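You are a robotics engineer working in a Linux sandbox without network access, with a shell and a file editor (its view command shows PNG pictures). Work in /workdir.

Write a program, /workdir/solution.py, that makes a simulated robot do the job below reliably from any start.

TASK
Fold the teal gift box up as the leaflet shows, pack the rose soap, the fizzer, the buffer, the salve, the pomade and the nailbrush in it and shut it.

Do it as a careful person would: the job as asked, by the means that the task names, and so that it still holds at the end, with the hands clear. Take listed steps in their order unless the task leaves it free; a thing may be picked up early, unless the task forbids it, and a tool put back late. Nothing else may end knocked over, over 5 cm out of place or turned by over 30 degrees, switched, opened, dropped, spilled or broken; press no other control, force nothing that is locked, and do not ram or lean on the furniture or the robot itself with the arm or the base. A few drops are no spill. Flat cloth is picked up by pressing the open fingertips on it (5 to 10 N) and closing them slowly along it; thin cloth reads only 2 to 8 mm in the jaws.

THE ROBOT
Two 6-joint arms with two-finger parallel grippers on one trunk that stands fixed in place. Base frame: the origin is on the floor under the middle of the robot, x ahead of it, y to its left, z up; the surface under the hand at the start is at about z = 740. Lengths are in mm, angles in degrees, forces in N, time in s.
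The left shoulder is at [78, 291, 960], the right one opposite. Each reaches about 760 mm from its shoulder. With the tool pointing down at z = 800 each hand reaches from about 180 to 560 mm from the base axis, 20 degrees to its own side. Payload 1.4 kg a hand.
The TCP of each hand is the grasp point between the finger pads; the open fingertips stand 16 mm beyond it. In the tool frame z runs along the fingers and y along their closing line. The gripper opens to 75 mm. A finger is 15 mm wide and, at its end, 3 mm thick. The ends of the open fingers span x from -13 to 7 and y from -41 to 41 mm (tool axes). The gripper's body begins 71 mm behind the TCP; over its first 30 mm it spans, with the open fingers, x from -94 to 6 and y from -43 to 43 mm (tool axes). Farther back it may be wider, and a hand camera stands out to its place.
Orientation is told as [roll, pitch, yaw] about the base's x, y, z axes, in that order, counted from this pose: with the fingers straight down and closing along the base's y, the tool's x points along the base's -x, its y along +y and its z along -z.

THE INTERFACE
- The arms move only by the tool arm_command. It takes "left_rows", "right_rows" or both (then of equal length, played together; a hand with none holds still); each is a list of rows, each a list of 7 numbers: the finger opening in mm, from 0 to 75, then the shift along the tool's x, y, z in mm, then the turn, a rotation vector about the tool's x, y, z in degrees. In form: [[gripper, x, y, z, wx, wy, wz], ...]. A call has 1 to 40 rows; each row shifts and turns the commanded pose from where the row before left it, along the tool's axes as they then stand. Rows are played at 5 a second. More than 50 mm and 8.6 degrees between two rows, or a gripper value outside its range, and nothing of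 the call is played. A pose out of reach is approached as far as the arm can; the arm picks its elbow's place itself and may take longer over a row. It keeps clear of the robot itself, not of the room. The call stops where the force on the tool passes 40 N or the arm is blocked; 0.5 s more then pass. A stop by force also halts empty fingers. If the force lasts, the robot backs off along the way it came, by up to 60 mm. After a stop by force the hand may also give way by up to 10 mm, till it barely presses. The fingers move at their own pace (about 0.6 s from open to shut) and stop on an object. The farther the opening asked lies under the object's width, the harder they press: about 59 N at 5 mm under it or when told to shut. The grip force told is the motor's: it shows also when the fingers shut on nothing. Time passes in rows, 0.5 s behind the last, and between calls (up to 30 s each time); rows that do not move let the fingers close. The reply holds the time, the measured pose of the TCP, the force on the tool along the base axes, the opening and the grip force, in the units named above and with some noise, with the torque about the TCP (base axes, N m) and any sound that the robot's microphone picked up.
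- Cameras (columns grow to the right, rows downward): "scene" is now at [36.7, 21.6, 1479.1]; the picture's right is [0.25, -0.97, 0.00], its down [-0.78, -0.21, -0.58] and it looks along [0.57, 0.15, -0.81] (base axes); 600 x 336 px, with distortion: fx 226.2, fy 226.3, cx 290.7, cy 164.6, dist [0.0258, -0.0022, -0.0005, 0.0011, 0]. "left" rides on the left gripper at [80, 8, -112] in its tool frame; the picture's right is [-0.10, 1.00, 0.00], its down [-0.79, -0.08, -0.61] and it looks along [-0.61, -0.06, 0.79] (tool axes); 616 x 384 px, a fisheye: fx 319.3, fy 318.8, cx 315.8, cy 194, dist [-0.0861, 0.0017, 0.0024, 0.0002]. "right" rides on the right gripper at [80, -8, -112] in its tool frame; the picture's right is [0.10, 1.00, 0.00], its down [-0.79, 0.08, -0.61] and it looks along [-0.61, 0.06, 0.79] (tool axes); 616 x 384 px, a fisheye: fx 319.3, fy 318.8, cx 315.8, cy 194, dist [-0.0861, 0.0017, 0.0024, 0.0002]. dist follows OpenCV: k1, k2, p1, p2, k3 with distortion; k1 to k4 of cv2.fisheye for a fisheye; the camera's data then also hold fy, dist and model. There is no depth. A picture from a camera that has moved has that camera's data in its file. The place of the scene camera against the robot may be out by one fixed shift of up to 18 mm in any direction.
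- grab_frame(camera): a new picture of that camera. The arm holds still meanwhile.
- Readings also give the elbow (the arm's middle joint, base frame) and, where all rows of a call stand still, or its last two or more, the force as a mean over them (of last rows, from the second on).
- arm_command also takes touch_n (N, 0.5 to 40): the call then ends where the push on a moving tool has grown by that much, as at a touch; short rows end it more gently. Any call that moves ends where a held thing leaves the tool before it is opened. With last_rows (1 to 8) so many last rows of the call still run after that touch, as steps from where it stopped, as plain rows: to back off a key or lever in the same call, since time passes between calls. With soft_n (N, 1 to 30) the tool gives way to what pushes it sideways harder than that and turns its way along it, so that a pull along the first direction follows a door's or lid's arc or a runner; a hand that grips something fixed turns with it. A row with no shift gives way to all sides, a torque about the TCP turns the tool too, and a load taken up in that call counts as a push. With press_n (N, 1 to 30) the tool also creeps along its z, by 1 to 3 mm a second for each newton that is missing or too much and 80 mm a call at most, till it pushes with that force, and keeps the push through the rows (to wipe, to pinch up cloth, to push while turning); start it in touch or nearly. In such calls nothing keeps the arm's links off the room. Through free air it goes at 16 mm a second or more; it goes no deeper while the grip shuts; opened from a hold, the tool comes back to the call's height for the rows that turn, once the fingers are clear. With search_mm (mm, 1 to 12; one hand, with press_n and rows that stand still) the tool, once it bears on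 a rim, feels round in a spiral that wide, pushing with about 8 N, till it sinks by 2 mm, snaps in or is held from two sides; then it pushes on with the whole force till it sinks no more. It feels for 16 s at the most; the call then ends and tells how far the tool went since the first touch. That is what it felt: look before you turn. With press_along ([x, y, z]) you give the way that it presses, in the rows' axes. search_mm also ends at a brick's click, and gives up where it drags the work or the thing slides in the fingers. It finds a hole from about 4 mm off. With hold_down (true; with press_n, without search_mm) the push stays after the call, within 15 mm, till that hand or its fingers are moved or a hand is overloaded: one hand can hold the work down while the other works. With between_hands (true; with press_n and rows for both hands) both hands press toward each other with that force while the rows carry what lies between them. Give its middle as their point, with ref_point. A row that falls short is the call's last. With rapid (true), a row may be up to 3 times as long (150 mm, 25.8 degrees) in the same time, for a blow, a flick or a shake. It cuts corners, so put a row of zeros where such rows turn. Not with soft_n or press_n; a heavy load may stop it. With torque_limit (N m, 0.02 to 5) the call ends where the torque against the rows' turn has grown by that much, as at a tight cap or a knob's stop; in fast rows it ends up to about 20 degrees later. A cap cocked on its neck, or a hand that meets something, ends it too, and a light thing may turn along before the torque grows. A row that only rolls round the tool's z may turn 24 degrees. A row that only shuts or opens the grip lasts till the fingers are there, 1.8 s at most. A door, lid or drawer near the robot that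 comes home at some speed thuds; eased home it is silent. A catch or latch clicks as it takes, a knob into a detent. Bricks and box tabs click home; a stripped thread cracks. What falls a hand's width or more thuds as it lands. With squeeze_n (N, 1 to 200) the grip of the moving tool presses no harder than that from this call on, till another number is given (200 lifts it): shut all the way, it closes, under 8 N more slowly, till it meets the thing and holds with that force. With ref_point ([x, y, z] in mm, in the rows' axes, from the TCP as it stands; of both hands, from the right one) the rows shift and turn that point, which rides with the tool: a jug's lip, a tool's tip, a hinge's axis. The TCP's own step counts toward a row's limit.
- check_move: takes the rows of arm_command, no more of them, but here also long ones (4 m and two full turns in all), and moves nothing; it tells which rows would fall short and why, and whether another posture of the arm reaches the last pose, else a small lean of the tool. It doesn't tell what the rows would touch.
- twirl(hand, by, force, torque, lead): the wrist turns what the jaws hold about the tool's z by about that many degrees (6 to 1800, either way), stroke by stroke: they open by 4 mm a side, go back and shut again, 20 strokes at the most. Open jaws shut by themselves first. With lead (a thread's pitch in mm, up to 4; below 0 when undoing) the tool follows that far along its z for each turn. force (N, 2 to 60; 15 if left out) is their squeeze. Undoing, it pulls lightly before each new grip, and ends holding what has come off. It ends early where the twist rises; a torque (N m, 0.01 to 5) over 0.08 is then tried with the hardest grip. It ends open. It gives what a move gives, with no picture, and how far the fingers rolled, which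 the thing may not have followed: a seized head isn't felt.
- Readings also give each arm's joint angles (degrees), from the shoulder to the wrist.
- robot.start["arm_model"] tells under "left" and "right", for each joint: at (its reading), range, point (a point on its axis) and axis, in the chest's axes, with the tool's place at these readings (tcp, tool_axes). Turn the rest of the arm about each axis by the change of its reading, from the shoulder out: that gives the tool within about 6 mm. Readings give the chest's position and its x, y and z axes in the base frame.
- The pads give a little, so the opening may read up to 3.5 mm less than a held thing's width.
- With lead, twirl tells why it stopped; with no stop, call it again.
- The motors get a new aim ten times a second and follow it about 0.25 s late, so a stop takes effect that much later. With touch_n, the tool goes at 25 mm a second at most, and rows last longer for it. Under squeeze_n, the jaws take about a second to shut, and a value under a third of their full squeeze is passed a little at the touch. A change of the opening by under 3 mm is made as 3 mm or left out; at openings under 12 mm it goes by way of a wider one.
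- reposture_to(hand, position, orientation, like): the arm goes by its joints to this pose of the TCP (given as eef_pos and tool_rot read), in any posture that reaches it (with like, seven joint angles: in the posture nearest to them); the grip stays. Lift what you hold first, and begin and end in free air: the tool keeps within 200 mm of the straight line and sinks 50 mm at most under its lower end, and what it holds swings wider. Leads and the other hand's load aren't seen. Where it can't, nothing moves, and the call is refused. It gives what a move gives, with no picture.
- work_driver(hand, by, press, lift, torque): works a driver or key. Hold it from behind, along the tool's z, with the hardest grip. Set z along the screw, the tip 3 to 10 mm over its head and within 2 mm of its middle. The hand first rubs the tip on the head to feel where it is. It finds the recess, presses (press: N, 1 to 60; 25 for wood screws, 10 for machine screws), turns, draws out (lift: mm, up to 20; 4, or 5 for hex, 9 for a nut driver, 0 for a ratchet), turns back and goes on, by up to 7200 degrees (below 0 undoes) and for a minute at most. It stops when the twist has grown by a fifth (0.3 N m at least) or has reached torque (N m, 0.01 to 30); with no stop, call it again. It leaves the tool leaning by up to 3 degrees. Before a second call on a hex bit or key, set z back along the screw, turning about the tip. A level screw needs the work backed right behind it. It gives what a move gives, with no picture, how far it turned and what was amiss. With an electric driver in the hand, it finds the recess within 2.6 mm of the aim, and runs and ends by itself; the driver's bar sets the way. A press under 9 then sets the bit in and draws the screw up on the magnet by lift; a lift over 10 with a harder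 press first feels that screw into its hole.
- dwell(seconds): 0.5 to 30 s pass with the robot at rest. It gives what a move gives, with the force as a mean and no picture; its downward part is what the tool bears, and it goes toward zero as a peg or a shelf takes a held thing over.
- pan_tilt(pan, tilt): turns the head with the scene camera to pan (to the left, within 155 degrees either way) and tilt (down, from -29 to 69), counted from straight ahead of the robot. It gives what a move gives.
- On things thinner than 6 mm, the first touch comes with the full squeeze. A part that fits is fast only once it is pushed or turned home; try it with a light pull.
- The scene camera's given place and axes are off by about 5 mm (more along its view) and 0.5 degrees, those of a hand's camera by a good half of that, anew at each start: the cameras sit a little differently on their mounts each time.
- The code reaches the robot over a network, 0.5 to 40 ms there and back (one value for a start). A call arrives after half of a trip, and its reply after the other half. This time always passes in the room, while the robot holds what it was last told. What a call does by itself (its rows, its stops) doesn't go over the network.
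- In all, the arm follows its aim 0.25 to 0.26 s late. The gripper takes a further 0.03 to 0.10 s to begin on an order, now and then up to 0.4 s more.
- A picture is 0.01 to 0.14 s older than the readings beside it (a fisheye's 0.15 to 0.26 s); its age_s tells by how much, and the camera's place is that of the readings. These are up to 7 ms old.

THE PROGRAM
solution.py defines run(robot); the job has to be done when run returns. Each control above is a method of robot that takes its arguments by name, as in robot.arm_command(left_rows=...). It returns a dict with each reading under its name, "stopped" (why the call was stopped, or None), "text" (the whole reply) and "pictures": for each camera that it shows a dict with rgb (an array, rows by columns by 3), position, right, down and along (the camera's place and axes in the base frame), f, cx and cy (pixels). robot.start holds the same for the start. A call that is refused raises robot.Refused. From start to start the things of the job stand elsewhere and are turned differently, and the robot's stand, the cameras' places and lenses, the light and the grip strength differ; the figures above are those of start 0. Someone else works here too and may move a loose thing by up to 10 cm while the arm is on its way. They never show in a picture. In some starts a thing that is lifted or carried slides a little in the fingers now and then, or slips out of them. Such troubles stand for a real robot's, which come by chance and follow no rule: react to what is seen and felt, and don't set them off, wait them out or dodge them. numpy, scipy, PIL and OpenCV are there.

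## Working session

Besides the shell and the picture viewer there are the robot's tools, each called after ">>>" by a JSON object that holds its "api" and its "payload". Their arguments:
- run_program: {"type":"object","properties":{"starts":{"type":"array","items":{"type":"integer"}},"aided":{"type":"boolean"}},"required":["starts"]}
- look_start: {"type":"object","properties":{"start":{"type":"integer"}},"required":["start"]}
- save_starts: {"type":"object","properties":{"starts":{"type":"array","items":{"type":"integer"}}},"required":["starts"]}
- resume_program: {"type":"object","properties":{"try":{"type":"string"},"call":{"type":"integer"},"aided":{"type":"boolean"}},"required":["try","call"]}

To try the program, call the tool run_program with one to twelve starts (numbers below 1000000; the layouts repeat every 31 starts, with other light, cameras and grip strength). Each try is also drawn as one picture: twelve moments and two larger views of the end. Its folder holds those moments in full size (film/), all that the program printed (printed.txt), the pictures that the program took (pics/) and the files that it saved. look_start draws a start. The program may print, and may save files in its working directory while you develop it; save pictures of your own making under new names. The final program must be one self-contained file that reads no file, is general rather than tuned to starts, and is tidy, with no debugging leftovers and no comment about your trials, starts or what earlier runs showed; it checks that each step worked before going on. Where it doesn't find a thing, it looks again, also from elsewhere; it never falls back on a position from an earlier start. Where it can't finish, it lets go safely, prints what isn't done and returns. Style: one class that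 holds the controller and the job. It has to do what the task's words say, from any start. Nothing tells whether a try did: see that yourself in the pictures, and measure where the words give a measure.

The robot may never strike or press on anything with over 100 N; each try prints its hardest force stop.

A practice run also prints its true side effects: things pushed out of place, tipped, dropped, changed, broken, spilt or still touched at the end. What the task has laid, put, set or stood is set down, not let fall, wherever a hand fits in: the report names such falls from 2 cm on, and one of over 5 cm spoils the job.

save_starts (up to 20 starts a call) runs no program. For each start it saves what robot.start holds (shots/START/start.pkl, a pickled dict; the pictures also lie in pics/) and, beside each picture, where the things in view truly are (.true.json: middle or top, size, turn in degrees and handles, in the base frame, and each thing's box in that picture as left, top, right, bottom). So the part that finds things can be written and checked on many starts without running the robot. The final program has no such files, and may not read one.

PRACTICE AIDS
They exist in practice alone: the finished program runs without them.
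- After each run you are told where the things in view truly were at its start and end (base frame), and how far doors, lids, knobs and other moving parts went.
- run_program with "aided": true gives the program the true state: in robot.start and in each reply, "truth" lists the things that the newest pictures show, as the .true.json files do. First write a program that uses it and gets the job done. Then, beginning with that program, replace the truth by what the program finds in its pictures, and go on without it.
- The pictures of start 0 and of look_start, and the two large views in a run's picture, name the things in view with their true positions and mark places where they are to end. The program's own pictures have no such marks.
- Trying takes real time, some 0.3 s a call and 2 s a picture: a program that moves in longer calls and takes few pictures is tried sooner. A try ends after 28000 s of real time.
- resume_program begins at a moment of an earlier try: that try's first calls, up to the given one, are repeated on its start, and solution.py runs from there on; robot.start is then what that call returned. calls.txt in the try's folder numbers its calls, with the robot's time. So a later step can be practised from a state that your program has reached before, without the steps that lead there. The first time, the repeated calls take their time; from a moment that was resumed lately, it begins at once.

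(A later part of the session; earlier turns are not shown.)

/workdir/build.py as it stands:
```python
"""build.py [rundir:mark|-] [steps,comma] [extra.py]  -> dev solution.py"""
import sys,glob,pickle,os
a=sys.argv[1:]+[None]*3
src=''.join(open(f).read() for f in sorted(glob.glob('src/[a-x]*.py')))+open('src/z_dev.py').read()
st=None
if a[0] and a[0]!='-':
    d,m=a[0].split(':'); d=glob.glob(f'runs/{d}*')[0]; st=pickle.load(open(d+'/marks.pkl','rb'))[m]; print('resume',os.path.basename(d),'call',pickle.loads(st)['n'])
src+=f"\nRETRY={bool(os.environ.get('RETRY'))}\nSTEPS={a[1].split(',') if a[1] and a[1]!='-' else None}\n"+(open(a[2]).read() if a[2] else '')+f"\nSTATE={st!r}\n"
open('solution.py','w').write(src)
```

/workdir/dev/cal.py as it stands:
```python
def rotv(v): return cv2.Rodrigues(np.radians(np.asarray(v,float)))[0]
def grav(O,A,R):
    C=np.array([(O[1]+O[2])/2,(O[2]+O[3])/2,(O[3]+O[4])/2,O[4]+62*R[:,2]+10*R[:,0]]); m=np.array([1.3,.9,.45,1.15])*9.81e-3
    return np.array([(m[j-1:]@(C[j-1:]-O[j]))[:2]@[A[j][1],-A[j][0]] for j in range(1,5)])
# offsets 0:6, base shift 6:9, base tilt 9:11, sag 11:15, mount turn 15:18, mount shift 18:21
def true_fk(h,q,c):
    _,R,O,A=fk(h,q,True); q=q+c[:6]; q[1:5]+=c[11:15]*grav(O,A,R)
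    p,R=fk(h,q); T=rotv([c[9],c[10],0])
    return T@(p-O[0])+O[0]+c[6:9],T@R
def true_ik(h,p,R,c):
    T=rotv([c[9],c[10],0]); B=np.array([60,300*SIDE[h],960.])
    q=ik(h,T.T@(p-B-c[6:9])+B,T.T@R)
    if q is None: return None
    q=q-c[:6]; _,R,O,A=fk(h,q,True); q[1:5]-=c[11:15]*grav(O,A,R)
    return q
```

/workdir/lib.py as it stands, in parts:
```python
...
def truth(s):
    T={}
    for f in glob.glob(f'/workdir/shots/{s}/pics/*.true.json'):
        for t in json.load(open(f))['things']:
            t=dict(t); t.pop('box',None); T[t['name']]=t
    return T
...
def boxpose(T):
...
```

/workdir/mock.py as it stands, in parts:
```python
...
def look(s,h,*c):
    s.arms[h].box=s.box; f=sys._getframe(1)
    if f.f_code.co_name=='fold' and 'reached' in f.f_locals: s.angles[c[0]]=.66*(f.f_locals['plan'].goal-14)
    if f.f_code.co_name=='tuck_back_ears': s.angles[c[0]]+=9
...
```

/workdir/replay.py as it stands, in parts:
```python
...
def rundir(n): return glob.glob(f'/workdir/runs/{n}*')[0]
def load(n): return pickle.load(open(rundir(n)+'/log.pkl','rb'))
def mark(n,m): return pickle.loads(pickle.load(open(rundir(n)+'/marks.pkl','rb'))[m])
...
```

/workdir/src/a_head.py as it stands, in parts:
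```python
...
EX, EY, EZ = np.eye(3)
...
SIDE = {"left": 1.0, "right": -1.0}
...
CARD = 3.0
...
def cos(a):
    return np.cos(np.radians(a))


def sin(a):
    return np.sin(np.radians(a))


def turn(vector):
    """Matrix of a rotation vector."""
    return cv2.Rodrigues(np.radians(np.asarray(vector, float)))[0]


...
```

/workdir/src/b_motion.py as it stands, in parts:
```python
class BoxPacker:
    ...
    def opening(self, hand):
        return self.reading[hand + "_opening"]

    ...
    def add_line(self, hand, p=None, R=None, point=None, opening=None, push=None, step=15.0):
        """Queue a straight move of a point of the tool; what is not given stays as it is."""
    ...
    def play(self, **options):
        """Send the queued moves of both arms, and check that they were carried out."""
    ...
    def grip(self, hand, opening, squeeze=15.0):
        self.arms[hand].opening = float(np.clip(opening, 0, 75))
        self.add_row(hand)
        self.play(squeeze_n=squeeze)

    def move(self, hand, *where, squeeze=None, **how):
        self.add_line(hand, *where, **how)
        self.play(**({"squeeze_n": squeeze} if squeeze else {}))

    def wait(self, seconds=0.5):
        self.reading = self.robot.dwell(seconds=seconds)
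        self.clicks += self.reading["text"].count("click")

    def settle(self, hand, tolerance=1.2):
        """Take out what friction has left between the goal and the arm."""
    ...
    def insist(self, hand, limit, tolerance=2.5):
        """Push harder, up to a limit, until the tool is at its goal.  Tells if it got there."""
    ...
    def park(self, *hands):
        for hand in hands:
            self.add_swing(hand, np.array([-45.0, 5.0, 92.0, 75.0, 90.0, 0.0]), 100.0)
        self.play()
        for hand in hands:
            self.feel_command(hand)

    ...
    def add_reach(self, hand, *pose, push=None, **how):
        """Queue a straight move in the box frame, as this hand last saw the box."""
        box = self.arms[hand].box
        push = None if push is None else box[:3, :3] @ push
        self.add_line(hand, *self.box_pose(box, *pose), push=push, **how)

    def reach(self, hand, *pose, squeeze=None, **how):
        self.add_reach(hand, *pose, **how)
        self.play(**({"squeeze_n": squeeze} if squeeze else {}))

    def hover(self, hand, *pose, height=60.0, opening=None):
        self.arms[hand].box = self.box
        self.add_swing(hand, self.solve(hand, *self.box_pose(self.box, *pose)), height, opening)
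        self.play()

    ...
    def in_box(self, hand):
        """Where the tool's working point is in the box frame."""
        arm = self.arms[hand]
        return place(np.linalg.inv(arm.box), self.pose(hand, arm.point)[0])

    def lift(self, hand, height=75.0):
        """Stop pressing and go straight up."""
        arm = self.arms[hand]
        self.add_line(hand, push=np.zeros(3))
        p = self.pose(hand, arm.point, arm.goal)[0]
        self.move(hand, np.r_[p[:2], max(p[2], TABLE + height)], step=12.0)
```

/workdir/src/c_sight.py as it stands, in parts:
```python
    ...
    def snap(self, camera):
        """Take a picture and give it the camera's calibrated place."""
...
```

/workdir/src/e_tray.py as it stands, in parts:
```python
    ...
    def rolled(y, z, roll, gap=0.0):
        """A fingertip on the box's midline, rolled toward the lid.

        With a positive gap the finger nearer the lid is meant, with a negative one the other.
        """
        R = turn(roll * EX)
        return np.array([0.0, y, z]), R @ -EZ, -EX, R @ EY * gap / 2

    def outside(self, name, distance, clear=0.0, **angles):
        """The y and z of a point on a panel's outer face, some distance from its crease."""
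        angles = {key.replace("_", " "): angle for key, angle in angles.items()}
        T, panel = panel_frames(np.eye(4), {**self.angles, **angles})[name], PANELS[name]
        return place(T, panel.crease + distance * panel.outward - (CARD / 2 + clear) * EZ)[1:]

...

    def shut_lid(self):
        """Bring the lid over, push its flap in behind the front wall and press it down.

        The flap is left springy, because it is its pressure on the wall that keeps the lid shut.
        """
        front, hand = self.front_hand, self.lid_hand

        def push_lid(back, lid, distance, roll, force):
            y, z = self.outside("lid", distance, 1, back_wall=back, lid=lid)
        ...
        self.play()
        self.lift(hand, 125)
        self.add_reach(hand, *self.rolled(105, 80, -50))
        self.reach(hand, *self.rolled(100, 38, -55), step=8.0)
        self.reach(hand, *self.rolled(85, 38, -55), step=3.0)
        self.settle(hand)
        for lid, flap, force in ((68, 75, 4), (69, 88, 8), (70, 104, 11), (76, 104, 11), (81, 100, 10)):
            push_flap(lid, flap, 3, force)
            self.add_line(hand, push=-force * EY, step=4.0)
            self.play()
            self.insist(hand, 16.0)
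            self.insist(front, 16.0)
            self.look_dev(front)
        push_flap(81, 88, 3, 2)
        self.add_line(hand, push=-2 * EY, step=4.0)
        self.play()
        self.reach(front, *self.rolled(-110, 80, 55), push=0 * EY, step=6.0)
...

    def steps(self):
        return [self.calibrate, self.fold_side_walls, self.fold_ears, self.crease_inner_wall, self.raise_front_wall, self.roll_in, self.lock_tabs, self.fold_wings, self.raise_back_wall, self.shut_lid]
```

>>> {"api": "resume_program", "payload": {"try": "067_start31", "call": 893, "aided": true}}

```text
start 31: the program ran to its end; ended at 1811 s after 36 calls; force stops 0; side effects: gift lid is still touched; picture: runs/068_start31/film.png
truly, at the start (base frame, mm): teal gift box middle [359.0, 27.0, 741.0], turned -3.0 degrees; rose soap middle [613.0, -288.0, 750.0], turned -164.0 degrees; teal gift box inside top [359.0, 28.0, 743.0], turned -3.0 degrees; fizzer middle [375.0, -283.0, 750.0], turned 110.0 degrees; buffer middle [538.0, 491.0, 750.0], turned -153.0 degrees; salve middle [450.0, -396.0, 749.0], turned -7.0 degrees; pomade middle [365.0, 473.0, 749.0], turned -169.0 degrees; nailbrush middle [549.0, 362.0, 750.0], turned -120.0 degrees; teal gift box lid flap middle [375.0, 330.0, 741.0], turned to 0.0 degrees (shut 90.0, open 0.0); teal gift box left lid wing middle [260.0, 243.0, 741.0], turned to 0.0 degrees (shut 90.0, open 0.0); teal gift box lid middle [370.0, 234.0, 741.0], turned to 0.0 degrees (shut 90.0, open 0.0); teal gift box inner wall middle [351.0, -135.0, 741.0], turned to -0.0 degrees (shut 90.0, open 0.0); teal gift box wall top middle [352.0, -107.0, 741.0], turned to -0.0 degrees (shut 90.0, open 0.0); teal gift box left back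 ear middle [244.0, 139.0, 741.0], turned to 0.0 degrees (shut 90.0, open 0.0); teal gift box right lid wing middle [481.0, 231.0, 741.0], turned to 0.0 degrees (shut 90.0, open 0.0); teal gift box front wall middle [354.0, -79.0, 741.0], turned to -0.0 degrees (shut 90.0, open 0.0)
truly, at the end (base frame, mm): teal gift box middle [396.0, -112.0, 741.0], turned 0.0 degrees; rose soap middle [613.0, -288.0, 750.0], turned -164.0 degrees; teal gift box inside top [396.0, -110.0, 743.0], turned 0.0 degrees; fizzer middle [378.0, -337.0, 750.0], turned 90.0 degrees; salve middle [450.0, -396.0, 749.0], turned -7.0 degrees; nailbrush middle [549.0, 362.0, 750.0], turned -120.0 degrees; teal gift box back wall middle [395.0, -15.0, 761.0], turned to 52.2 degrees (shut 90.0, open 0.0); teal gift box wall top middle [396.0, -190.0, 791.0], turned to 85.1 degrees (shut 90.0, open 0.0); teal gift box lid middle [395.0, 1.0, 857.0], turned to 36.8 degrees (shut 90.0, open 0.0); teal gift box inner wall middle [396.0, -186.0, 767.0], turned to 94.0 degrees (shut 90.0, open 0.0); teal gift box front wall middle [396.0, -193.0, 766.0], turned to 89.4 degrees (shut 90.0, open 0.0); teal gift box right back ear middle [465.0, -34.0, 766.0], turned to 91.7 degrees (shut 90.0, open 0.0); teal gift box left back ear middle [326.0, -35.0, 766.0], turned to 91.7 degrees (shut 90.0, open 0.0); teal gift box left front ear middle [329.0, -191.0, 766.0], turned to 89.6 degrees (shut 90.0, open 0.0); teal gift box right lid wing middle [486.0, -17.0, 860.0], turned to 93.0 degrees (shut 90.0, open 0.0); teal gift box left lid wing middle [304.0, -18.0, 860.0], turned to 94.0 degrees (shut 90.0, open 0.0)
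truly, parts that move: teal gift box lid flap turns from 90 (shut) to 0 (open) degrees: 0 at the start, 0 to 87.4 on the way, 64 at the end; teal gift box left lid wing turns from 90 (shut) to 0 (open) degrees: 0 at the start, 0 to 94 on the way, 94 at the end; teal gift box lid turns from 90 (shut) to 0 (open) degrees: 0 at the start, 0 to 68.1 on the way, 36.8 at the end; teal gift box inner wall turns from 90 (shut) to 0 (open) degrees: -0 at the start, -0 to 94 on the way, 94 at the end; teal gift box wall top turns from 90 (shut) to 0 (open) degrees: -0 at the start, -0 to 85.2 on the way, 85.1 at the end; teal gift box left back ear turns from 90 (shut) to 0 (open) degrees: 0 at the start, 0 to 91.8 on the way, 91.7 at the end; teal gift box right lid wing turns from 90 (shut) to 0 (open) degrees: 0 at the start, 0 to 93.1 on the way, 93 at the end; teal gift box front wall turns from 90 (shut) to 0 (open) degrees: -0 at the start, -0 to 90.6 on the way, 89.4 at the end
== exp from call 893 t=1783
 look 895 r q0.97 lid~66(65) box=397,-75,y0,t0 lid=65 flap=63 rim=85 near wing=94 far wing=93 inner wall=94 front wall=89 near front ear=90 back wall=90
 . 896 exp r at 1 -83 112 e 1 -1 1 F 0 0 0 g0/0 f24 
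 . 897 exp r at -0 -81 111 e -0 1 -0 F 0 -0 1 g0/0 f24 
 . 898 exp r at 0 -78 96 e 0 1 -0 F -0 2 -2 g0/0 f24 box=397,-73,y0,t0 flap=66 lid=67
 . 899 exp l at -1 -19 121 e -0 -1 -2 F -0 1 1 g0/0 f0 
 . 900 exp l at -3 99 42 e -2 -1 -2 F 1 1 2 g0/0 f0 near back ear=92 far back ear=92
    seen 
 . 905 exp l at -1 88 43 e -1 -1 -1 F 0 -1 -1 g0/0 f0 near wall=89
 . 906 exp r at -0 -76 90 e 0 0 -1 F -0 3 -3 g0/0 f24 flap=74
 . 907 exp l at -1 88 44 e -1 -1 -0 F 0 -2 -0 g0/0 f0 
 . 912 exp r at 0 -75 89 e 0 1 -2 F -1 4 -3 g0/0 f24 flap=80
 . 913 exp l at -1 87 43 e -0 -2 -1 F 0 -2 -0 g0/0 f0 
 . 918 exp r at -1 -73 87 e -1 2 -3 F -0 4 -3 g0/0 f24 flap=87
 . 919 exp l at -1 87 43 e -1 -2 -1 F 0 -3 -0 g0/0 f0 
 . 924 exp r at -3 -68 86 e -3 7 -3 F 0 2 -1 g0/0 f24 box=396,-108,y1,t0 back wall=52 lid=37 far wall=89 flap=65
 . 925 exp l at -2 80 46 e -2 -9 3 F 0 -1 0 g0/0 f0 box=396,-112,y0,t0
== end 929
last {'box': array([ 396., -112.,    0.,    0.]), 'lid': 37, 'flap': 65, 'rim': 85, 'near wing': 94, 'far wing': 93, 'inner wall': 94, 'front wall': 89, 'near front ear': 90, 'back wall': 52, 'near back ear': 92, 'far back ear': 92, 'near wall': 89, 'far wall': 89}
```

```bash
cd /workdir && ls runs/068_start31/pics/*.png; cat mont.py; python3 - <<'E'
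import cv2,glob,numpy as np
f=sorted(glob.glob('runs/068_start31/pics/*_scene.png')); g=sorted(glob.glob('runs/068_start31/pics/*_right.png'))
a=[cv2.resize(cv2.imread(x)[70:220,240:440],None,fx=3,fy=3,interpolation=cv2.INTER_CUBIC) for x in f[-2:]]
b=[cv2.resize(cv2.imread(x),(600,374)) for x in g[-2:]]
im=np.vstack([np.hstack(a),np.hstack(b)]); im=np.uint8(255*(im/255.)**0.6)
cv2.imwrite('v/a.png',im)
E
```

```text
runs/068_start31/pics/1000_scene.png
runs/068_start31/pics/1002_right.png
runs/068_start31/pics/1006_scene.png
runs/068_start31/pics/1008_right.png
runs/068_start31/pics/974_right.png
runs/068_start31/pics/981_right.png
runs/068_start31/pics/983_scene.png
runs/068_start31/pics/988_scene.png
runs/068_start31/pics/990_right.png
runs/068_start31/pics/994_scene.png
runs/068_start31/pics/996_right.png
import sys,cv2,numpy as np
# usage: mont.py out cols scale rot files...
out,cols,sc,rot=sys.argv[1],int(sys.argv[2]),float(sys.argv[3]),int(sys.argv[4])
ims=[]
for f in sys.argv[5:]:
    i=cv2.imread(f)
    if rot and 'scene' not in f and 'film' not in f: i=i[::-1,::-1].copy()
    i=cv2.resize(i,None,fx=sc,fy=sc,interpolation=cv2.INTER_CUBIC if sc>1 else cv2.INTER_AREA)
    cv2.putText(i,f.split('/')[-1][:-4],(3,14),0,.5,(0,255,255),1); ims.append(i)
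H=max(i.shape[0] for i in ims);W=max(i.shape[1] for i in ims)
rows=(len(ims)+cols-1)//cols
o=np.zeros((rows*H,cols*W,3),np.uint8)
for k,i in enumerate(ims): o[k//cols*H:k//cols*H+i.shape[0],k%cols*W:k%cols*W+i.shape[1]]=i
cv2.imwrite(out,o)
```

View /workdir/v/a.png

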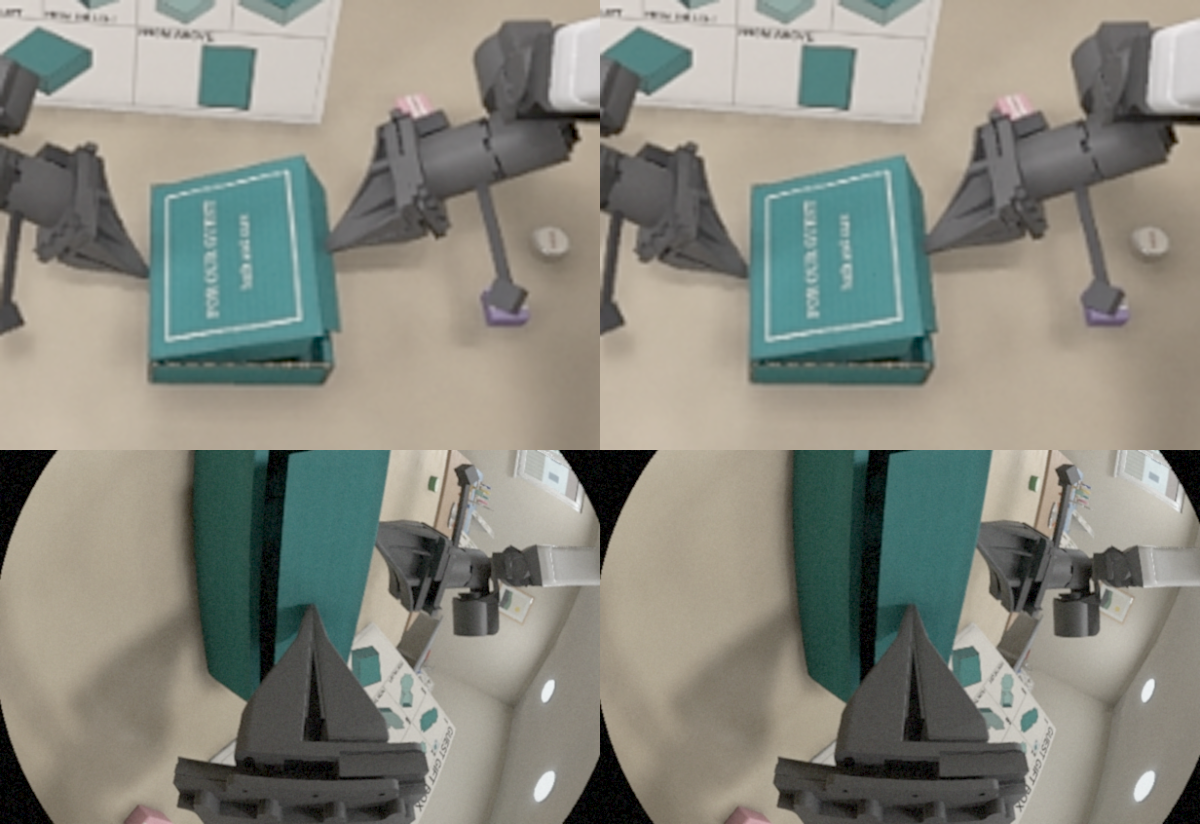

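```bash
cd /workdir && cat > tr.py <<'E'
"""tr.py run name,name [from to]: truth per call"""
import sys,pickle,glob
s,log=pickle.load(open(glob.glob(f'runs/{sys.argv[1]}*')[0]+'/log.pkl','rb'))
names=sys.argv[2].split(','); lo,hi=(int(x) for x in sys.argv[3:5]) if len(sys.argv)>3 else (0,1e9); last=None
for n,k,a,o in log:
    if not lo<=n<=hi: continue
    T={t['name'].replace('teal gift box ','').replace('teal gift ',''):t for t in o.get('truth',[])}
    row=[(T[m].get('now',None) if 'now' in T[m] else (T[m]['centre'],T[m].get('yaw'),T[m].get('tilt'))) if m in T else '-' for m in names]
    if row!=last: print(n,k[:4],*row)
    last=row
E
python3 tr.py 068 "lid,lid flap,back wall,box"; python3 tr.py 065 "lid,lid flap,back wall,box" | tail -8
```

```text
894 dwel 65.2 63.3 - ([397.0, -75.0, 741.0], 0.0, 0)
895 grab 65.2 63.3 90.5 ([397.0, -75.0, 741.0], 0.0, 0)
898 arm_ 67.1 66.0 90.5 ([397.0, -73.0, 741.0], 0.0, 0)
900 arm_ 67.0 66.0 90.5 ([397.0, -72.0, 741.0], 0.0, 0)
905 arm_ 66.8 66.8 90.5 ([397.0, -72.0, 742.0], 0.0, 0)
906 arm_ 68.0 74.0 90.5 ([397.0, -72.0, 741.0], 0.0, 0)
907 arm_ 67.9 75.3 90.5 ([397.0, -73.0, 741.0], 0.0, 0)
908 dwel 67.9 75.4 90.5 ([397.0, -73.0, 741.0], 0.0, 0)
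912 arm_ 68.1 79.8 90.5 ([397.0, -73.0, 741.0], 0.0, 0)
913 arm_ 68.0 80.6 90.5 ([397.0, -73.0, 741.0], 0.0, 0)
918 arm_ 68.1 86.6 90.5 ([396.0, -73.0, 741.0], -1.0, 0)
919 arm_ 68.1 87.2 90.5 ([396.0, -74.0, 741.0], -1.0, 0)
920 dwel 68.1 87.4 90.5 ([396.0, -74.0, 741.0], -1.0, 0)
924 arm_ 36.9 65.0 52.4 ([396.0, -108.0, 741.0], 1.0, 0)
925 arm_ 36.8 64.0 52.2 ([396.0, -112.0, 741.0], 0.0, 0)
927 grab 36.8 - 52.2 ([396.0, -112.0, 741.0], 0.0, 0)
946 dwel 79.3 108.0 - ([392.0, -77.0, 741.0], 0.0, 0)
948 arm_ 79.5 107.7 - ([392.0, -77.0, 741.0], 0.0, 0)
949 arm_ 81.5 95.4 89.8 ([392.0, -77.0, 741.0], 0.0, 0)
950 arm_ 91.7 91.7 90.6 ([389.0, -73.0, 741.0], 0.0, 0)
951 dwel 91.9 91.6 90.6 ([389.0, -73.0, 741.0], 0.0, 0)
955 dwel 91.9 91.5 90.6 ([389.0, -73.0, 741.0], 0.0, 0)
958 arm_ 57.7 91.8 - ([390.0, -82.0, 741.0], -1.0, 0)
962 dwel 57.7 91.8 - ([390.0, -82.0, 742.0], -1.0, 0)
```

```bash
cd /workdir && cat > e4.py <<'E'
def exp(self):
    front, hand = self.front_hand, self.lid_hand
    def fork(lid, flap, slope, force, above=0.0):
        y, z = self.outside("flap", 20, 1, back_wall=90, lid=lid, flap=flap)
        gap = (20*sin(flap)-2.5*cos(flap)+3)/sin(slope)
        push = force * np.array([0, sin(lid), -cos(lid)]) - min(force, 1.5) * EZ
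        self.add_reach(front, *self.rolled(y, z+above, slope+lid-90, -gap), opening=gap, push=push, step=4.0)
    self.look(front, "lid")
    lid, flap = self.angles["lid"], self.angles["flap"]
    self.grip(front, 32, 60)
    fork(lid, flap, 42, 0, 18)
    self.play()
    self.settle(front)
    fork(lid + 3, flap, 42, 1)
    self.play()
    self.lift(hand, 125)
    self.add_reach(hand, *self.rolled(105, 80, -50))
    self.reach(hand, *self.rolled(100, 42, -55), step=8.0)
    self.snap('scene')
    self.reach(hand, *self.rolled(86, 42, -55), step=3.0)
    for lid, flap, slope, force in ((69,72,44,2),(69,82,48,4),(70,92,52,6),(70,104,55,8),(70,106,55,9),(75,106,55,9),(81,104,55,9)):
        fork(lid, flap, slope, force)
        self.add_line(hand, push=-(force-1) * EY, step=2.0)
        self.play()
        print('   front',self.in_box(front),self.opening(front))
    self.snap('scene'); self.snap(front)
    self.add_reach(front, *self.rolled(-52, 72, 20, 50), opening=50.0, push=-3*EZ, step=6.0)
    self.add_line(hand, push=-2 * EY, step=3.0)
    self.play()
    self.reach(front, *self.rolled(-54, 52, 15, 50), push=-8*EZ, step=3.0)
    self.snap('scene'); self.snap(front)
    self.reach(hand, *self.rolled(120, 70, -50), push=0 * EY)
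    self.lift(front, 110)
    self.park(*SIDE)
    self.snap('scene')
    self.wait(30)
    self.snap('scene')
E
python3 build.py 067:893 exp e4.py; N=20 python3 mock.py
```

```text
resume 067_start31 call 893
call 3 {'hands': 19} ['exp:1434']
call 4 {'hands': 16} ['lift:686', 'exp:1435']
call 8 {'right box': (6, 16, 'lid')} ['exp:1443']
call 9 {'right box': (2, 16, 'lid')} ['exp:1443']
call 10 {'right box': (1, 16, 'lid')} ['exp:1443']
call 11 {'right box': (2, 16, 'lid')} ['exp:1443']
call 12 {'right box': (-5, 16, 'lid')} ['exp:1443']
call 13 {'right box': (1, 27, 'flap')} ['exp:1443']
call 14 {'right box': (-2, 32, 'lid')} ['exp:1448']
call 15 {'right box': (-6, 44, 'flap')} ['exp:1449']
call 17 {'right box': (-7, 32, 'lid')} ['lift:686', 'exp:1452']
calls 18 time 1807 warnings 11
```

>>> {"api": "resume_program", "payload": {"try": "067_start31", "call": 893, "aided": true}}

```text
start 31: the program ran to its end; ended at 1864 s after 43 calls; force stops 0; side effects: none; picture: runs/069_start31/film.png
truly, at the start (base frame, mm): teal gift box middle [359.0, 27.0, 741.0], turned -3.0 degrees; rose soap middle [613.0, -288.0, 750.0], turned -164.0 degrees; teal gift box inside top [359.0, 28.0, 743.0], turned -3.0 degrees; fizzer middle [375.0, -283.0, 750.0], turned 110.0 degrees; buffer middle [538.0, 491.0, 750.0], turned -153.0 degrees; salve middle [450.0, -396.0, 749.0], turned -7.0 degrees; pomade middle [365.0, 473.0, 749.0], turned -169.0 degrees; nailbrush middle [549.0, 362.0, 750.0], turned -120.0 degrees; teal gift box lid flap middle [375.0, 330.0, 741.0], turned to 0.0 degrees (shut 90.0, open 0.0); teal gift box left lid wing middle [260.0, 243.0, 741.0], turned to 0.0 degrees (shut 90.0, open 0.0); teal gift box lid middle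 [370.0, 234.0, 741.0], turned to 0.0 degrees (shut 90.0, open 0.0); teal gift box inner wall middle [351.0, -135.0, 741.0], turned to -0.0 degrees (shut 90.0, open 0.0); teal gift box wall top middle [352.0, -107.0, 741.0], turned to -0.0 degrees (shut 90.0, open 0.0); teal gift box left back ear middle [244.0, 139.0, 741.0], turned to 0.0 degrees (shut 90.0, open 0.0); teal gift box right lid wing middle [481.0, 231.0, 741.0], turned to 0.0 degrees (shut 90.0, open 0.0); teal gift box front wall middle [354.0, -79.0, 741.0], turned to -0.0 degrees (shut 90.0, open 0.0)
truly, at the end (base frame, mm): teal gift box middle [385.0, -378.0, 741.0], turned -15.0 degrees; rose soap middle [613.0, -288.0, 750.0], turned -164.0 degrees; teal gift box inside top [386.0, -377.0, 743.0], turned -15.0 degrees; fizzer middle [344.0, -472.0, 750.0], turned 74.0 degrees; buffer middle [538.0, 491.0, 750.0], turned -153.0 degrees; salve middle [424.0, -494.0, 749.0], turned -7.0 degrees; pomade middle [365.0, 473.0, 749.0], turned -169.0 degrees; nailbrush middle [549.0, 362.0, 750.0], turned -120.0 degrees; teal gift box wall top middle [364.0, -454.0, 791.0], turned to 85.1 degrees (shut 90.0, open 0.0); teal gift box front wall middle [364.0, -457.0, 766.0], turned to 89.4 degrees (shut 90.0, open 0.0); teal gift box inner wall middle [365.0, -450.0, 767.0], turned to 94.0 degrees (shut 90.0, open 0.0); teal gift box lid flap middle [412.0, -281.0, 934.0], turned to 81.8 degrees (shut 90.0, open 0.0); teal gift box left side middle [292.0, -353.0, 766.0], turned to 89.1 degrees (shut 90.0, open 0.0); teal gift box left lid wing middle [324.0, -259.0, 858.0], turned to 93.7 degrees (shut 90.0, open 0.0); teal gift box lid middle [416.0, -265.0, 854.0], turned to 40.3 degrees (shut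 90.0, open 0.0); teal gift box left back ear middle [339.0, -285.0, 766.0], turned to 90.1 degrees (shut 90.0, open 0.0)
truly, parts that move: teal gift box lid flap turns from 90 (shut) to 0 (open) degrees: 0 at the start, 0 to 146.4 on the way, 81.8 at the end; teal gift box left lid wing turns from 90 (shut) to 0 (open) degrees: 0 at the start, 0 to 94 on the way, 93.7 at the end; teal gift box lid turns from 90 (shut) to 0 (open) degrees: 0 at the start, 0 to 73.6 on the way, 40.3 at the end; teal gift box inner wall turns from 90 (shut) to 0 (open) degrees: -0 at the start, -0 to 94 on the way, 94 at the end; teal gift box wall top turns from 90 (shut) to 0 (open) degrees: -0 at the start, -0 to 85.2 on the way, 85.1 at the end; teal gift box left back ear turns from 90 (shut) to 0 (open) degrees: 0 at the start, 0 to 91.8 on the way, 90.1 at the end; teal gift box right lid wing turns from 90 (shut) to 0 (open) degrees: 0 at the start, 0 to 93.1 on the way, 93 at the end; teal gift box front wall turns from 90 (shut) to 0 (open) degrees: -0 at the start, -0 to 89.4 on the way, 89.4 at the end
== exp from call 893 t=1783
 look 895 r q0.96 lid~66(65) box=397,-75,y0,t0 lid=65 flap=63 rim=85 near wing=94 far wing=93 inner wall=94 front wall=89 back wall=90 near wall=89 far wall=89 near back ear=92
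 . 896 grip r at 6 -121 127 e 2 -0 4 F -0 1 -1 g32/32 f0 
 . 897 exp r at 1 -76 123 e 1 -1 3 F -1 1 -3 g29/29 f0 
 . 898 exp r at 1 -75 122 e 2 1 2 F -1 1 -4 g29/29 f0 
 . 899 exp r at 1 -77 121 e 1 -1 1 F -0 1 -2 g29/29 f0 
 . 900 exp r at -1 -76 119 e -1 -1 -0 F -0 1 -2 g29/29 f0 
 . 901 exp r at 1 -77 94 e 1 1 1 F -0 1 -3 g29/29 f0 box=397,-72,y0,t0 lid=69
 . 902 exp l at -2 -19 120 e -2 -1 -3 F 0 1 2 g0/0 f0 
 . 903 exp l at -2 101 41 e -2 1 -1 F 1 0 1 g0/0 f0 
 . 906 exp l at -1 88 41 e -1 2 -0 F 0 -3 -1 g0/0 f0 
 . 907 exp r at 1 -77 89 e 1 -1 -2 F -0 2 -2 g29/31 f0 box=397,-74,y0,t0 flap=73
   front [  0.6 -76.9  89.2] 29.1
 . 908 exp r at 1 -73 87 e 1 -0 -3 F 0 4 -3 g29/30 f1 flap=88
   front [  0.6 -73.3  86.6] 29.1
 . 909 exp r at 1 -70 83 e 1 1 -2 F 0 6 -3 g29/29 f2 flap=103 lid=71
   front [  0.6 -69.5  82.6] 29.1
 . 910 exp r at 1 -66 80 e 1 1 -3 F 0 7 -3 g29/28 f2 flap=117
   front [  0.9 -65.7  80. ] 29.4
 . 911 exp r at 0 -65 78 e 0 1 -6 F -0 8 -3 g29/28 f2 box=397,-76,y0,t0 flap=123 lid=74
   front [  0.2 -64.9  77.5] 29.4
 . 912 exp r at -1 -54 73 e -0 15 3 F 0 4 -2 g29/28 f1 box=396,-82,y1,t0 flap=141 back wall=89 lid=70
   front [ -0.5 -53.7  73.1] 28.9
 . 913 exp r at -2 -51 64 e -2 19 10 F -0 3 -2 g28/28 f1 box=394,-86,y1,t0 flap=146 back wall=90
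   front [ -2.4 -51.5  64.1] 28.1
 . 918 exp r at -2 -15 115 e -2 38 43 F 0 -3 -16 g50/50 f18 near front ear=90 box=395,-88,y1,t0 flap=107 lid=50
 . 919 exp r at -1 -8 108 e -1 46 56 F 1 -1 -27 g52/50 f24 flap=109 back wall=82 lid=61 near back ear=90
 . 924 exp l at -0 117 71 e 0 -3 1 F -0 3 1 g0/0 f0 
L . 926 exp r at 5 -39 130 e 5 15 20 F -0 -2 -5 g49/50 f7 box=399,-152,y0,t0 lid=49 back wall=74 flap=106
== end 936
last {'box': array([ 385., -378.,  -15.,    0.]), 'lid': 40, 'flap': 82, 'rim': 85, 'near wing': 94, 'far wing': 93, 'inner wall': 94, 'front wall': 89, 'back wall': 74, 'near wall': 89, 'far wall': 89, 'near back ear': 90, 'near front ear': 90}
```

```bash
cd /workdir && python3 - <<'E'
s=open('e4.py').read()
s=s.replace("((69,72,44,2),(69,82,48,4),(70,92,52,6),(70,104,55,8),(70,106,55,9),(75,106,55,9),(81,104,55,9))","((69,76,44,1),(69,90,48,2),(70,104,52,3),(75,104,52,3),(80,104,52,3))")
s=s.replace("push=-(force-1) * EY","push=-force * EY").replace("- min(force, 1.5) * EZ","- min(force, 0.5) * EZ")
s=s.replace("self.add_line(hand, push=-2 * EY, step=3.0)","self.add_line(hand, push=0 * EY, step=3.0)")
open('e4.py','w').write(s)
E
python3 build.py 067:893 exp e4.py
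```

```text
resume 067_start31 call 893
```

>>> {"api": "resume_program", "payload": {"try": "067_start31", "call": 893, "aided": true}}

```text
start 31: the program ran to its end; ended at 1854 s after 34 calls; force stops 0; side effects: none; picture: runs/070_start31/film.png
truly, at the start (base frame, mm): teal gift box middle [359.0, 27.0, 741.0], turned -3.0 degrees; rose soap middle [613.0, -288.0, 750.0], turned -164.0 degrees; teal gift box inside top [359.0, 28.0, 743.0], turned -3.0 degrees; fizzer middle [375.0, -283.0, 750.0], turned 110.0 degrees; buffer middle [538.0, 491.0, 750.0], turned -153.0 degrees; salve middle [450.0, -396.0, 749.0], turned -7.0 degrees; pomade middle [365.0, 473.0, 749.0], turned -169.0 degrees; nailbrush middle [549.0, 362.0, 750.0], turned -120.0 degrees; teal gift box lid flap middle [375.0, 330.0, 741.0], turned to 0.0 degrees (shut 90.0, open 0.0); teal gift box left lid wing middle [260.0, 243.0, 741.0], turned to 0.0 degrees (shut 90.0, open 0.0); teal gift box lid middle [370.0, 234.0, 741.0], turned to 0.0 degrees (shut 90.0, open 0.0); teal gift box inner wall middle [351.0, -135.0, 741.0], turned to -0.0 degrees (shut 90.0, open 0.0); teal gift box wall top middle [352.0, -107.0, 741.0], turned to -0.0 degrees (shut 90.0, open 0.0); teal gift box left back ear middle [244.0, 139.0, 741.0], turned to 0.0 degrees (shut 90.0, open 0.0); teal gift box right lid wing middle [481.0, 231.0, 741.0], turned to 0.0 degrees (shut 90.0, open 0.0); teal gift box front wall middle [354.0, -79.0, 741.0], turned to -0.0 degrees (shut 90.0, open 0.0)
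truly, at the end (base frame, mm): teal gift box middle [400.0, -93.0, 742.0], turned 0.0 degrees; rose soap middle [613.0, -288.0, 750.0], turned -164.0 degrees; teal gift box inside top [400.0, -91.0, 743.0], turned 0.0 degrees; fizzer middle [378.0, -337.0, 750.0], turned 90.0 degrees; buffer middle [538.0, 491.0, 750.0], turned -153.0 degrees; salve middle [450.0, -396.0, 749.0], turned -7.0 degrees; pomade middle [365.0, 473.0, 749.0], turned -169.0 degrees; nailbrush middle [549.0, 362.0, 750.0], turned -120.0 degrees; teal gift box wall top middle [400.0, -171.0, 791.0], turned to 85.1 degrees (shut 90.0, open 0.0); teal gift box front wall middle [400.0, -175.0, 766.0], turned to 89.4 degrees (shut 90.0, open 0.0); teal gift box inner wall middle [400.0, -168.0, 767.0], turned to 94.0 degrees (shut 90.0, open 0.0); teal gift box lid flap middle [400.0, -163.0, 764.0], turned to 85.1 degrees (shut 90.0, open 0.0)
truly, parts that move: teal gift box lid flap turns from 90 (shut) to 0 (open) degrees: 0 at the start, 0 to 98.8 on the way, 85.1 at the end; teal gift box left lid wing turns from 90 (shut) to 0 (open) degrees: 0 at the start, 0 to 94 on the way, 93.7 at the end; teal gift box lid turns from 90 (shut) to 0 (open) degrees: 0 at the start, 0 to 94.7 on the way, 94.7 at the end; teal gift box inner wall turns from 90 (shut) to 0 (open) degrees: -0 at the start, -0 to 94 on the way, 94 at the end; teal gift box wall top turns from 90 (shut) to 0 (open) degrees: -0 at the start, -0 to 85.2 on the way, 85.1 at the end; teal gift box left back ear turns from 90 (shut) to 0 (open) degrees: 0 at the start, 0 to 91.8 on the way, 89.9 at the end; teal gift box right lid wing turns from 90 (shut) to 0 (open) degrees: 0 at the start, 0 to 93.1 on the way, 93.1 at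 the end; teal gift box front wall turns from 90 (shut) to 0 (open) degrees: -0 at the start, -0 to 89.4 on the way, 89.4 at the end
== exp from call 893 t=1783
 look 895 r q0.96 lid~66(65) box=397,-75,y0,t0 lid=65 flap=63 rim=85 near wing=94 far wing=93 inner wall=94 front wall=89 back wall=90 near wall=89 far wall=89 near back ear=92
 . 896 grip r at 6 -121 127 e 2 -0 5 F -0 0 -1 g32/32 f0 
 . 897 exp r at 1 -76 123 e 1 -0 3 F -1 0 -3 g29/29 f0 
 . 898 exp r at -0 -76 119 e -0 0 -1 F -0 1 -4 g29/29 f0 
 . 899 exp r at 0 -76 95 e 1 2 1 F -0 1 -2 g29/29 f0 box=397,-72,y0,t0 lid=69
 . 900 exp l at -2 -19 122 e -2 -1 -2 F -0 1 1 g0/0 f0 
 . 901 exp l at -3 100 42 e -3 0 -0 F 1 1 1 g0/0 f0 
 . 904 exp l at -1 88 41 e -1 2 -1 F 0 -2 -1 g0/0 f0 flap=66
 . 905 exp r at 0 -78 91 e 0 -3 0 F 0 2 -2 g32/31 f0 box=397,-75,y0,t0 flap=73
   front [  0.3 -77.5  90.7] 32.0
 . 906 exp r at 1 -75 87 e 1 -4 -1 F 0 3 -3 g32/31 f1 flap=84
   front [  0.6 -74.6  87. ] 32.2
 . 907 exp r at 0 -71 82 e 0 -4 -1 F 0 4 -2 g29/29 f1 flap=98 lid=71
   front [  0.4 -71.3  82. ] 29.4
 . 908 exp r at 0 -73 70 e 0 -4 -0 F 0 5 -2 g29/29 f1 lid=76
   front [  0.4 -73.2  69.7] 29.4
 . 909 exp r at 1 -74 56 e 1 -4 -1 F 1 4 -1 g29/29 f1 lid=81
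   front [  0.5 -73.9  55.6] 29.4
 . 914 exp r at 4 -52 76 e 4 0 4 F -0 0 -4 g50/50 f0 near front ear=90 box=400,-90,y0,t0 flap=92 back wall=86 lid=83 near back ear=89
 . 915 exp r at 4 -58 49 e 4 -4 -3 F -0 1 -10 g50/50 f0 box=400,-93,y0,t0 flap=86 back wall=89 lid=94 near back ear=91
 . 920 exp l at -1 119 70 e -1 -1 -0 F 0 2 1 g0/0 f0 
 . 921 exp r at 2 -56 112 e 2 -2 1 F 0 0 1 g50/50 f0 near back ear=90
== end 927
last {'box': array([400., -93.,   0.,   0.]), 'lid': 94, 'flap': 86, 'rim': 85, 'near wing': 94, 'far wing': 93, 'inner wall': 94, 'front wall': 89, 'back wall': 89, 'near wall': 89, 'far wall': 89, 'near back ear': 90, 'near front ear': 90}
```

```bash
cd /workdir && python3 tr.py 070 "lid,lid flap,back wall,box" 909 999; python3 - <<'E'
import cv2,glob,numpy as np
key=lambda x:int(x.split('/')[-1].split('_')[0])
f=sorted(glob.glob('runs/070_start31/pics/*_scene.png'),key=key)
a=[cv2.resize(cv2.imread(x)[70:220,240:440],None,fx=2.2,fy=2.2,interpolation=cv2.INTER_CUBIC) for x in (f[1],f[2],f[-1])]
im=np.hstack(a); im=np.uint8(255*(im/255.)**0.7)
cv2.imwrite('v/a.png',im)
E
```

```text
909 arm_ 81.3 98.8 90.3 ([397.0, -76.0, 741.0], 0.0, 0)
910 dwel 81.3 98.8 90.2 ([397.0, -76.0, 741.0], 0.0, 0)
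914 arm_ 83.1 91.8 86.5 ([400.0, -90.0, 741.0], 0.0, 0)
915 arm_ 93.6 86.4 88.9 ([400.0, -93.0, 741.0], 0.0, 0)
919 grab 93.6 86.4 88.9 -
920 arm_ 93.8 86.2 88.7 -
921 arm_ 94.7 85.1 87.8 -
922 arm_ - 85.1 - -
```

View /workdir/v/a.png

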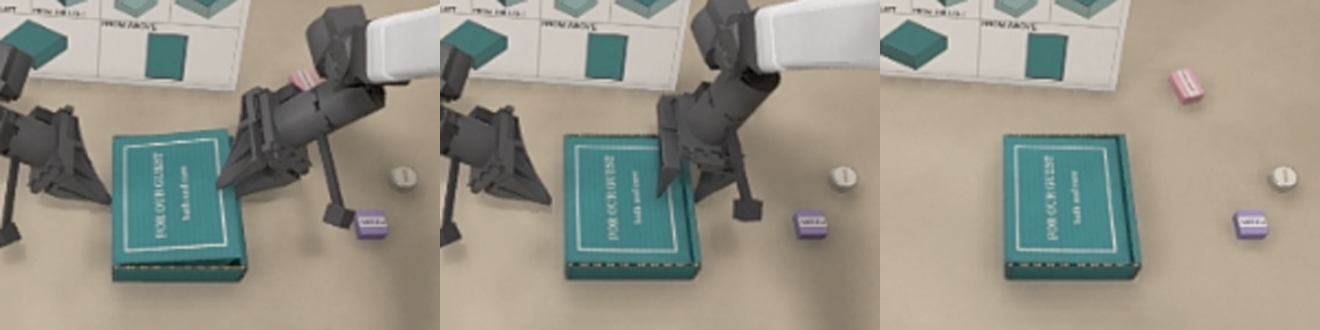

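```bash
cd /workdir && python3 - <<'E'
s=open('src/e_tray.py').read()
i=s.index("    def shut_lid(self)"); j=s.index("    def steps(self)")
new='''    def bring_lid_over(self):
        """Push the lid most of the way over, with the other hand on the rim to steady the box."""
        front, hand = self.front_hand, self.lid_hand
        self.hover(front, *self.rolled(-85, 85, 50, -6), opening=0.0)
        self.look(front, "back wall", "lid")
        self.reach(front, *self.rolled(-79, 60, 50, -6), step=8.0)
        self.settle(front)
        self.reach(front, *self.rolled(-79, 52, 50, -6), push=-5 * EZ, step=1.5)
        self.reach(front, *self.rolled(-79, 52, 50, -6), push=2 * EY - 15 * EZ, step=4.0)
        self.hover(hand, *self.rolled(290, 125, -68), height=70.0, opening=0.0)
        self.reach(hand, *self.rolled(*self.outside("lid", 135, 15), -68))
        for back, lid, distance, roll, force in (
            (54, 0, 135, -68, 0),
            (72, 5, 132, -64, 1),
            (90, 15, 126, -58, 1),
            (91, 32, 120, -48, 1),
            (91, 48, 115, -40, 1.5),
            (91, 64, 110, -35, 2),
        ):
            lid = max(lid, self.angles["lid"])
            y, z = self.outside("lid", distance, 1, back_wall=back, lid=lid)
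            push = turn((back + lid) * EX) @ EZ * force
            self.add_reach(hand, *self.rolled(y, z, roll), push=push, step=5.0)
        self.play()
        self.move(front, push=0 * EZ)
        self.add_reach(front, *self.rolled(-85, 62, 55), step=4.0)
        self.add_reach(front, *self.rolled(-120, 75, 55), step=8.0)
        self.reach(front, *self.rolled(-120, 125, 35))
        self.angles.update({"back wall": 90.0, "lid": 64.0})
        self.look(front, "lid")
        if not 56 < self.angles["lid"] < 72:
            raise RuntimeError("the lid does not come over")

    def add_fork(self, lid, flap, slope, force, above=0.0):
        """Queue a move of the front hand with one finger on the lid and the other on its flap."""
        y, z = self.outside("flap", 20, 1, back_wall=90, lid=lid, flap=flap)
        gap = (20 * sin(flap) - 2.5 * cos(flap) + CARD) / sin(slope)
        push = force * np.array([0, sin(lid), -cos(lid)]) - min(force, 0.5) * EZ
        pose = self.rolled(y, z + above, slope + lid - 90, -gap)
        self.add_reach(self.front_hand, *pose, opening=gap, push=push, step=4.0)

    def tuck_flap(self):
        """Bend the flap in against a finger behind the box, and lower it behind the front wall.

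        The flap is left springy, because it is its pressure on that wall that keeps the lid shut.
        """
        front, back = self.front_hand, self.lid_hand
        lid, flap = self.angles["lid"], self.angles["flap"]
        self.grip(front, 32.0, 60.0)
        self.add_fork(lid, flap, 42, 0, above=18.0)
        self.play()
        self.settle(front)
        self.add_fork(67, flap, 42, 0.5)
        self.play()
        self.lift(back, 125)
        self.add_reach(back, *self.rolled(105, 80, -50))
        self.add_reach(back, *self.rolled(100, 42, -55), step=8.0)
        self.reach(back, *self.rolled(86, 42, -55), step=3.0)
        for force in np.arange(1.0, 7.0, 0.7):
            self.add_fork(70, min(62 + 14 * force, 106), min(40 + 4 * force, 52), force)
            self.add_line(back, push=-force * EY, step=0.5)
            self.play()
            if force > 3 and self.in_box(back)[1] - self.in_box(front)[1] < 156:
                break
        self.add_fork(80, 106, 52, force)
        self.play()
        self.add_line(back, push=0 * EY, step=1.5)
        for roll, gap in ((36, 34), (30, 39), (24, 44), (18, 50)):
            pose = self.rolled(-52, 73, roll, gap)
            self.add_reach(front, *pose, opening=gap, push=-2 * EZ, step=5.0)
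        self.reach(front, *self.rolled(-54, 53, 15, 50), push=-2 * EZ, step=3.0)
        self.insist(front, 8.0)
        self.reach(back, *self.rolled(125, 75, -50))
        self.lift(front, 110)
        self.angles.update({"lid": 90.0, "flap": 90.0})

'''
open('src/e_tray.py','w').write(s[:i]+new+s[j:].replace("self.shut_lid","self.bring_lid_over, self.tuck_flap"))
E
cat lib.py | head -60; python3 - <<'E'
import json,glob,collections,numpy as np
import sys; sys.path.insert(0,'/workdir')
import lib
c=collections.Counter()
for s in range(31):
    T=lib.truth(s)
    c.update(T.keys() if isinstance(T,dict) else [t['name'] for t in T])
print(c)
E
```

```text
import pickle,json,numpy as np,glob
def start(s): return pickle.load(open(f'/workdir/shots/{s}/start.pkl','rb'))
def truth(s):
    T={}
    for f in glob.glob(f'/workdir/shots/{s}/pics/*.true.json'):
        for t in json.load(open(f))['things']:
            t=dict(t); t.pop('box',None); T[t['name']]=t
    return T
exec(open('/workdir/dev/kin.py').read()); exec(open('/workdir/dev/cam.py').read())
def boxpose(T):
    b=T['teal gift box']; c=np.array(b['centre'][:2]); 
    M={'lid flap':(0,303.7),'lid':(0,207.1),'left lid wing':(-110.8,210.5),'right lid wing':(110.8,210.5),'inner wall':(0,-161.6),'front wall':(0,-106.2),'back wall':(0,106.2),'wall top':(0,-134),'left side':(-121.1,0),'right side':(121.1,0),'left back ear':(-120.9,105.8),'right back ear':(120.9,105.8),'left front ear':(-120.9,-107.4),'right front ear':(120.9,-107.4)}
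    A=[(0,0)];Bq=[c]
    for k,v in M.items():
        if 'teal gift box '+k in T: A.append(v);Bq.append(T['teal gift box '+k]['centre'][:2])
    A=np.array(A,float)@[1,1j];Bq=np.array(Bq,float)@[1,1j]
    z=((Bq-Bq.mean())*np.conj(A-A.mean())).sum()+1e3*np.exp(1j*np.radians(b['yaw'])); z/=abs(z); o=Bq.mean()-z*A.mean()
    return np.array([o.real,o.imag,740]),np.degrees(np.angle(z))
exec(open('/workdir/dev/model.py').read())
exec(open('/workdir/dev/cal.py').read())
Counter({'teal gift box': 31, 'rose soap': 31, 'teal gift box inside': 31, 'fizzer': 31, 'buffer': 31, 'salve': 31, 'nailbrush': 31, 'pomade': 30, 'teal gift box left front ear': 26, 'teal gift box left lid wing': 24, 'teal gift box left side': 24, 'teal gift box wall top': 24, 'teal gift box left back ear': 23, 'teal gift box front wall': 22, 'teal gift box inner wall': 21, 'teal gift box back wall': 18, 'teal gift box lid': 18, 'teal gift box lid flap': 11, 'teal gift box right front ear': 9, 'teal gift box right lid wing': 7, 'teal gift box right back ear': 5, 'teal gift box right side': 4})
```

```bash
cd /workdir && python3 - <<'E'
import json,glob,collections,numpy as np
import lib
N=['rose soap','fizzer','buffer','salve','pomade','nailbrush']
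print(lib.truth(0)['rose soap'],lib.truth(0)['salve'],lib.truth(0)['teal gift box inside'])
for s in range(31):
    T=lib.truth(s); o,y=lib.boxpose(T); r=[]
    for n in N:
        if n not in T: r.append('?'); continue
        c=T[n]['centre']; d=np.hypot(c[0]-60,abs(c[1])-300)
        r.append('%s%d,%d%s'%(n[0],c[0],c[1],'(%d)'%d if d>600 else ''))
    print(s,'box %d,%d,%d'%(o[0],o[1],y),' '.join(r))
E
ls shots/0/pics
```

```text
{'name': 'rose soap', 'centre': [613.0, -288.0, 750.0], 'size': [52.0, 34.0, 20.0], 'yaw': -164.0, 'tilt': 0, 'foot_top_z': [740.0, 760.0]} {'name': 'salve', 'centre': [450.0, -396.0, 749.0], 'size': [36.0, 36.0, 18.0], 'yaw': -7.0, 'tilt': 0, 'foot_top_z': [740.0, 758.0]} {'name': 'teal gift box inside', 'top': [359.0, 28.0, 743.0], 'size': [166.0, 126.0], 'yaw': -3.0}
0 box 359,26,-3 r613,-288 f375,-283 b538,491 s450,-396 p365,473 n549,362
1 box 439,-109,21 r479,-383 f624,-328 b427,433 s380,-403 p630,305 n409,315
2 box 446,-155,21 r428,-426 f527,-429 b571,340 s697,-213(642) p540,148 n330,322
3 box 456,-38,1 r442,-327 f333,-246 b387,479 s661,78(640) p304,354 n409,345
4 box 369,-32,6 r366,-306 f271,-266 b625,332 s535,-290 p495,450 n412,462
5 box 433,-55,-178 r587,-453 f392,-531 b429,189 s323,-353 p256,18 n502,289
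6 box 511,-12,38 r574,-257 f617,-390 b708,405(656) s491,-360 p430,360 n607,370
7 box 453,-171,3 r469,-539 f365,-419 b492,322 s614,-381 p570,241 n403,222
8 box 360,-158,11 r417,-534 f476,-420 b576,133 s292,-421 p491,120 n370,280
9 box 508,-152,-9 r376,-388 f592,-390 b524,260 s492,-395 p770,147(726) n405,222
10 box 471,-51,-8 r390,-304 f511,-359 b384,385 s306,-256 p472,298 n600,347
11 box 423,-20,1 r379,-350 f521,-285 b522,473 s588,-413 p288,306 n656,193(605)
12 box 499,-114,18 r381,-390 f679,-433(633) b654,161(610) s331,-245 p343,252 n443,278
13 box 402,-71,0 r397,-323 f476,-370 b215,158 s366,-457 p260,259 n687,195(635)
14 box 429,-80,1 r385,-423 f559,-481 b626,115 s372,-505 p696,252(637) n463,329
15 box 507,-108,20 r477,-370 f460,-513 b668,202(615) s373,-285 p461,280 n603,295
16 box 438,64,-13 r341,-411 f467,-256 b665,282(605) s639,-287 p704,389(650) n371,442
17 box 460,-57,-8 r344,-332 f609,-259 b435,316 s548,-398 ? n309,229
18 box 475,-172,16 r574,-479 f415,-474 b448,196 s621,-406 p629,244 n646,65(631)
19 box 457,46,-22 r461,-223 f375,-377 b455,397 s564,-352 p366,260 n332,400
20 box 438,-115,24 r334,-404 f428,-369 b549,118 s296,-290 p289,243 n328,423
21 box 423,-57,13 r290,-409 f593,-316 b432,324 s365,-339 p294,325 n393,405
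22 box 484,-42,24 r529,-315 f374,-251 b338,372 s656,-262 p517,337 n629,409
23 box 322,-18,-17 r451,-259 f342,-286 b554,273 s539,-29 p429,356 n518,419
24 box 403,71,-5 r390,-272 f567,-234 b424,445 s597,-309 p527,454 n358,488
25 box 445,75,25 r371,-243 f424,-398 b530,355 s489,-169 p577,507 n753,376(697)
26 box 427,-28,-19 r345,-325 f366,-416 b367,319 s625,-275 p290,409 n624,443
27 box 443,-57,-3 r521,-359 f363,-293 b272,157 s506,-479 p700,76(678) n420,318
28 box 504,-14,-158 r609,-392 f469,-455 b633,307 s478,-344 p449,242 n456,390
29 box 417,-123,1 r292,-339 f405,-369 b558,159 s665,-253(606) p323,267 n469,305
30 box 328,-75,29 r327,-360 f580,-359 b447,211 s231,-329 p405,289 n440,395
000_left.json
000_left.png
000_left.true.json
000_right.json
000_right.png
000_right.true.json
000_scene.json
000_scene.png
000_scene.true.json
```

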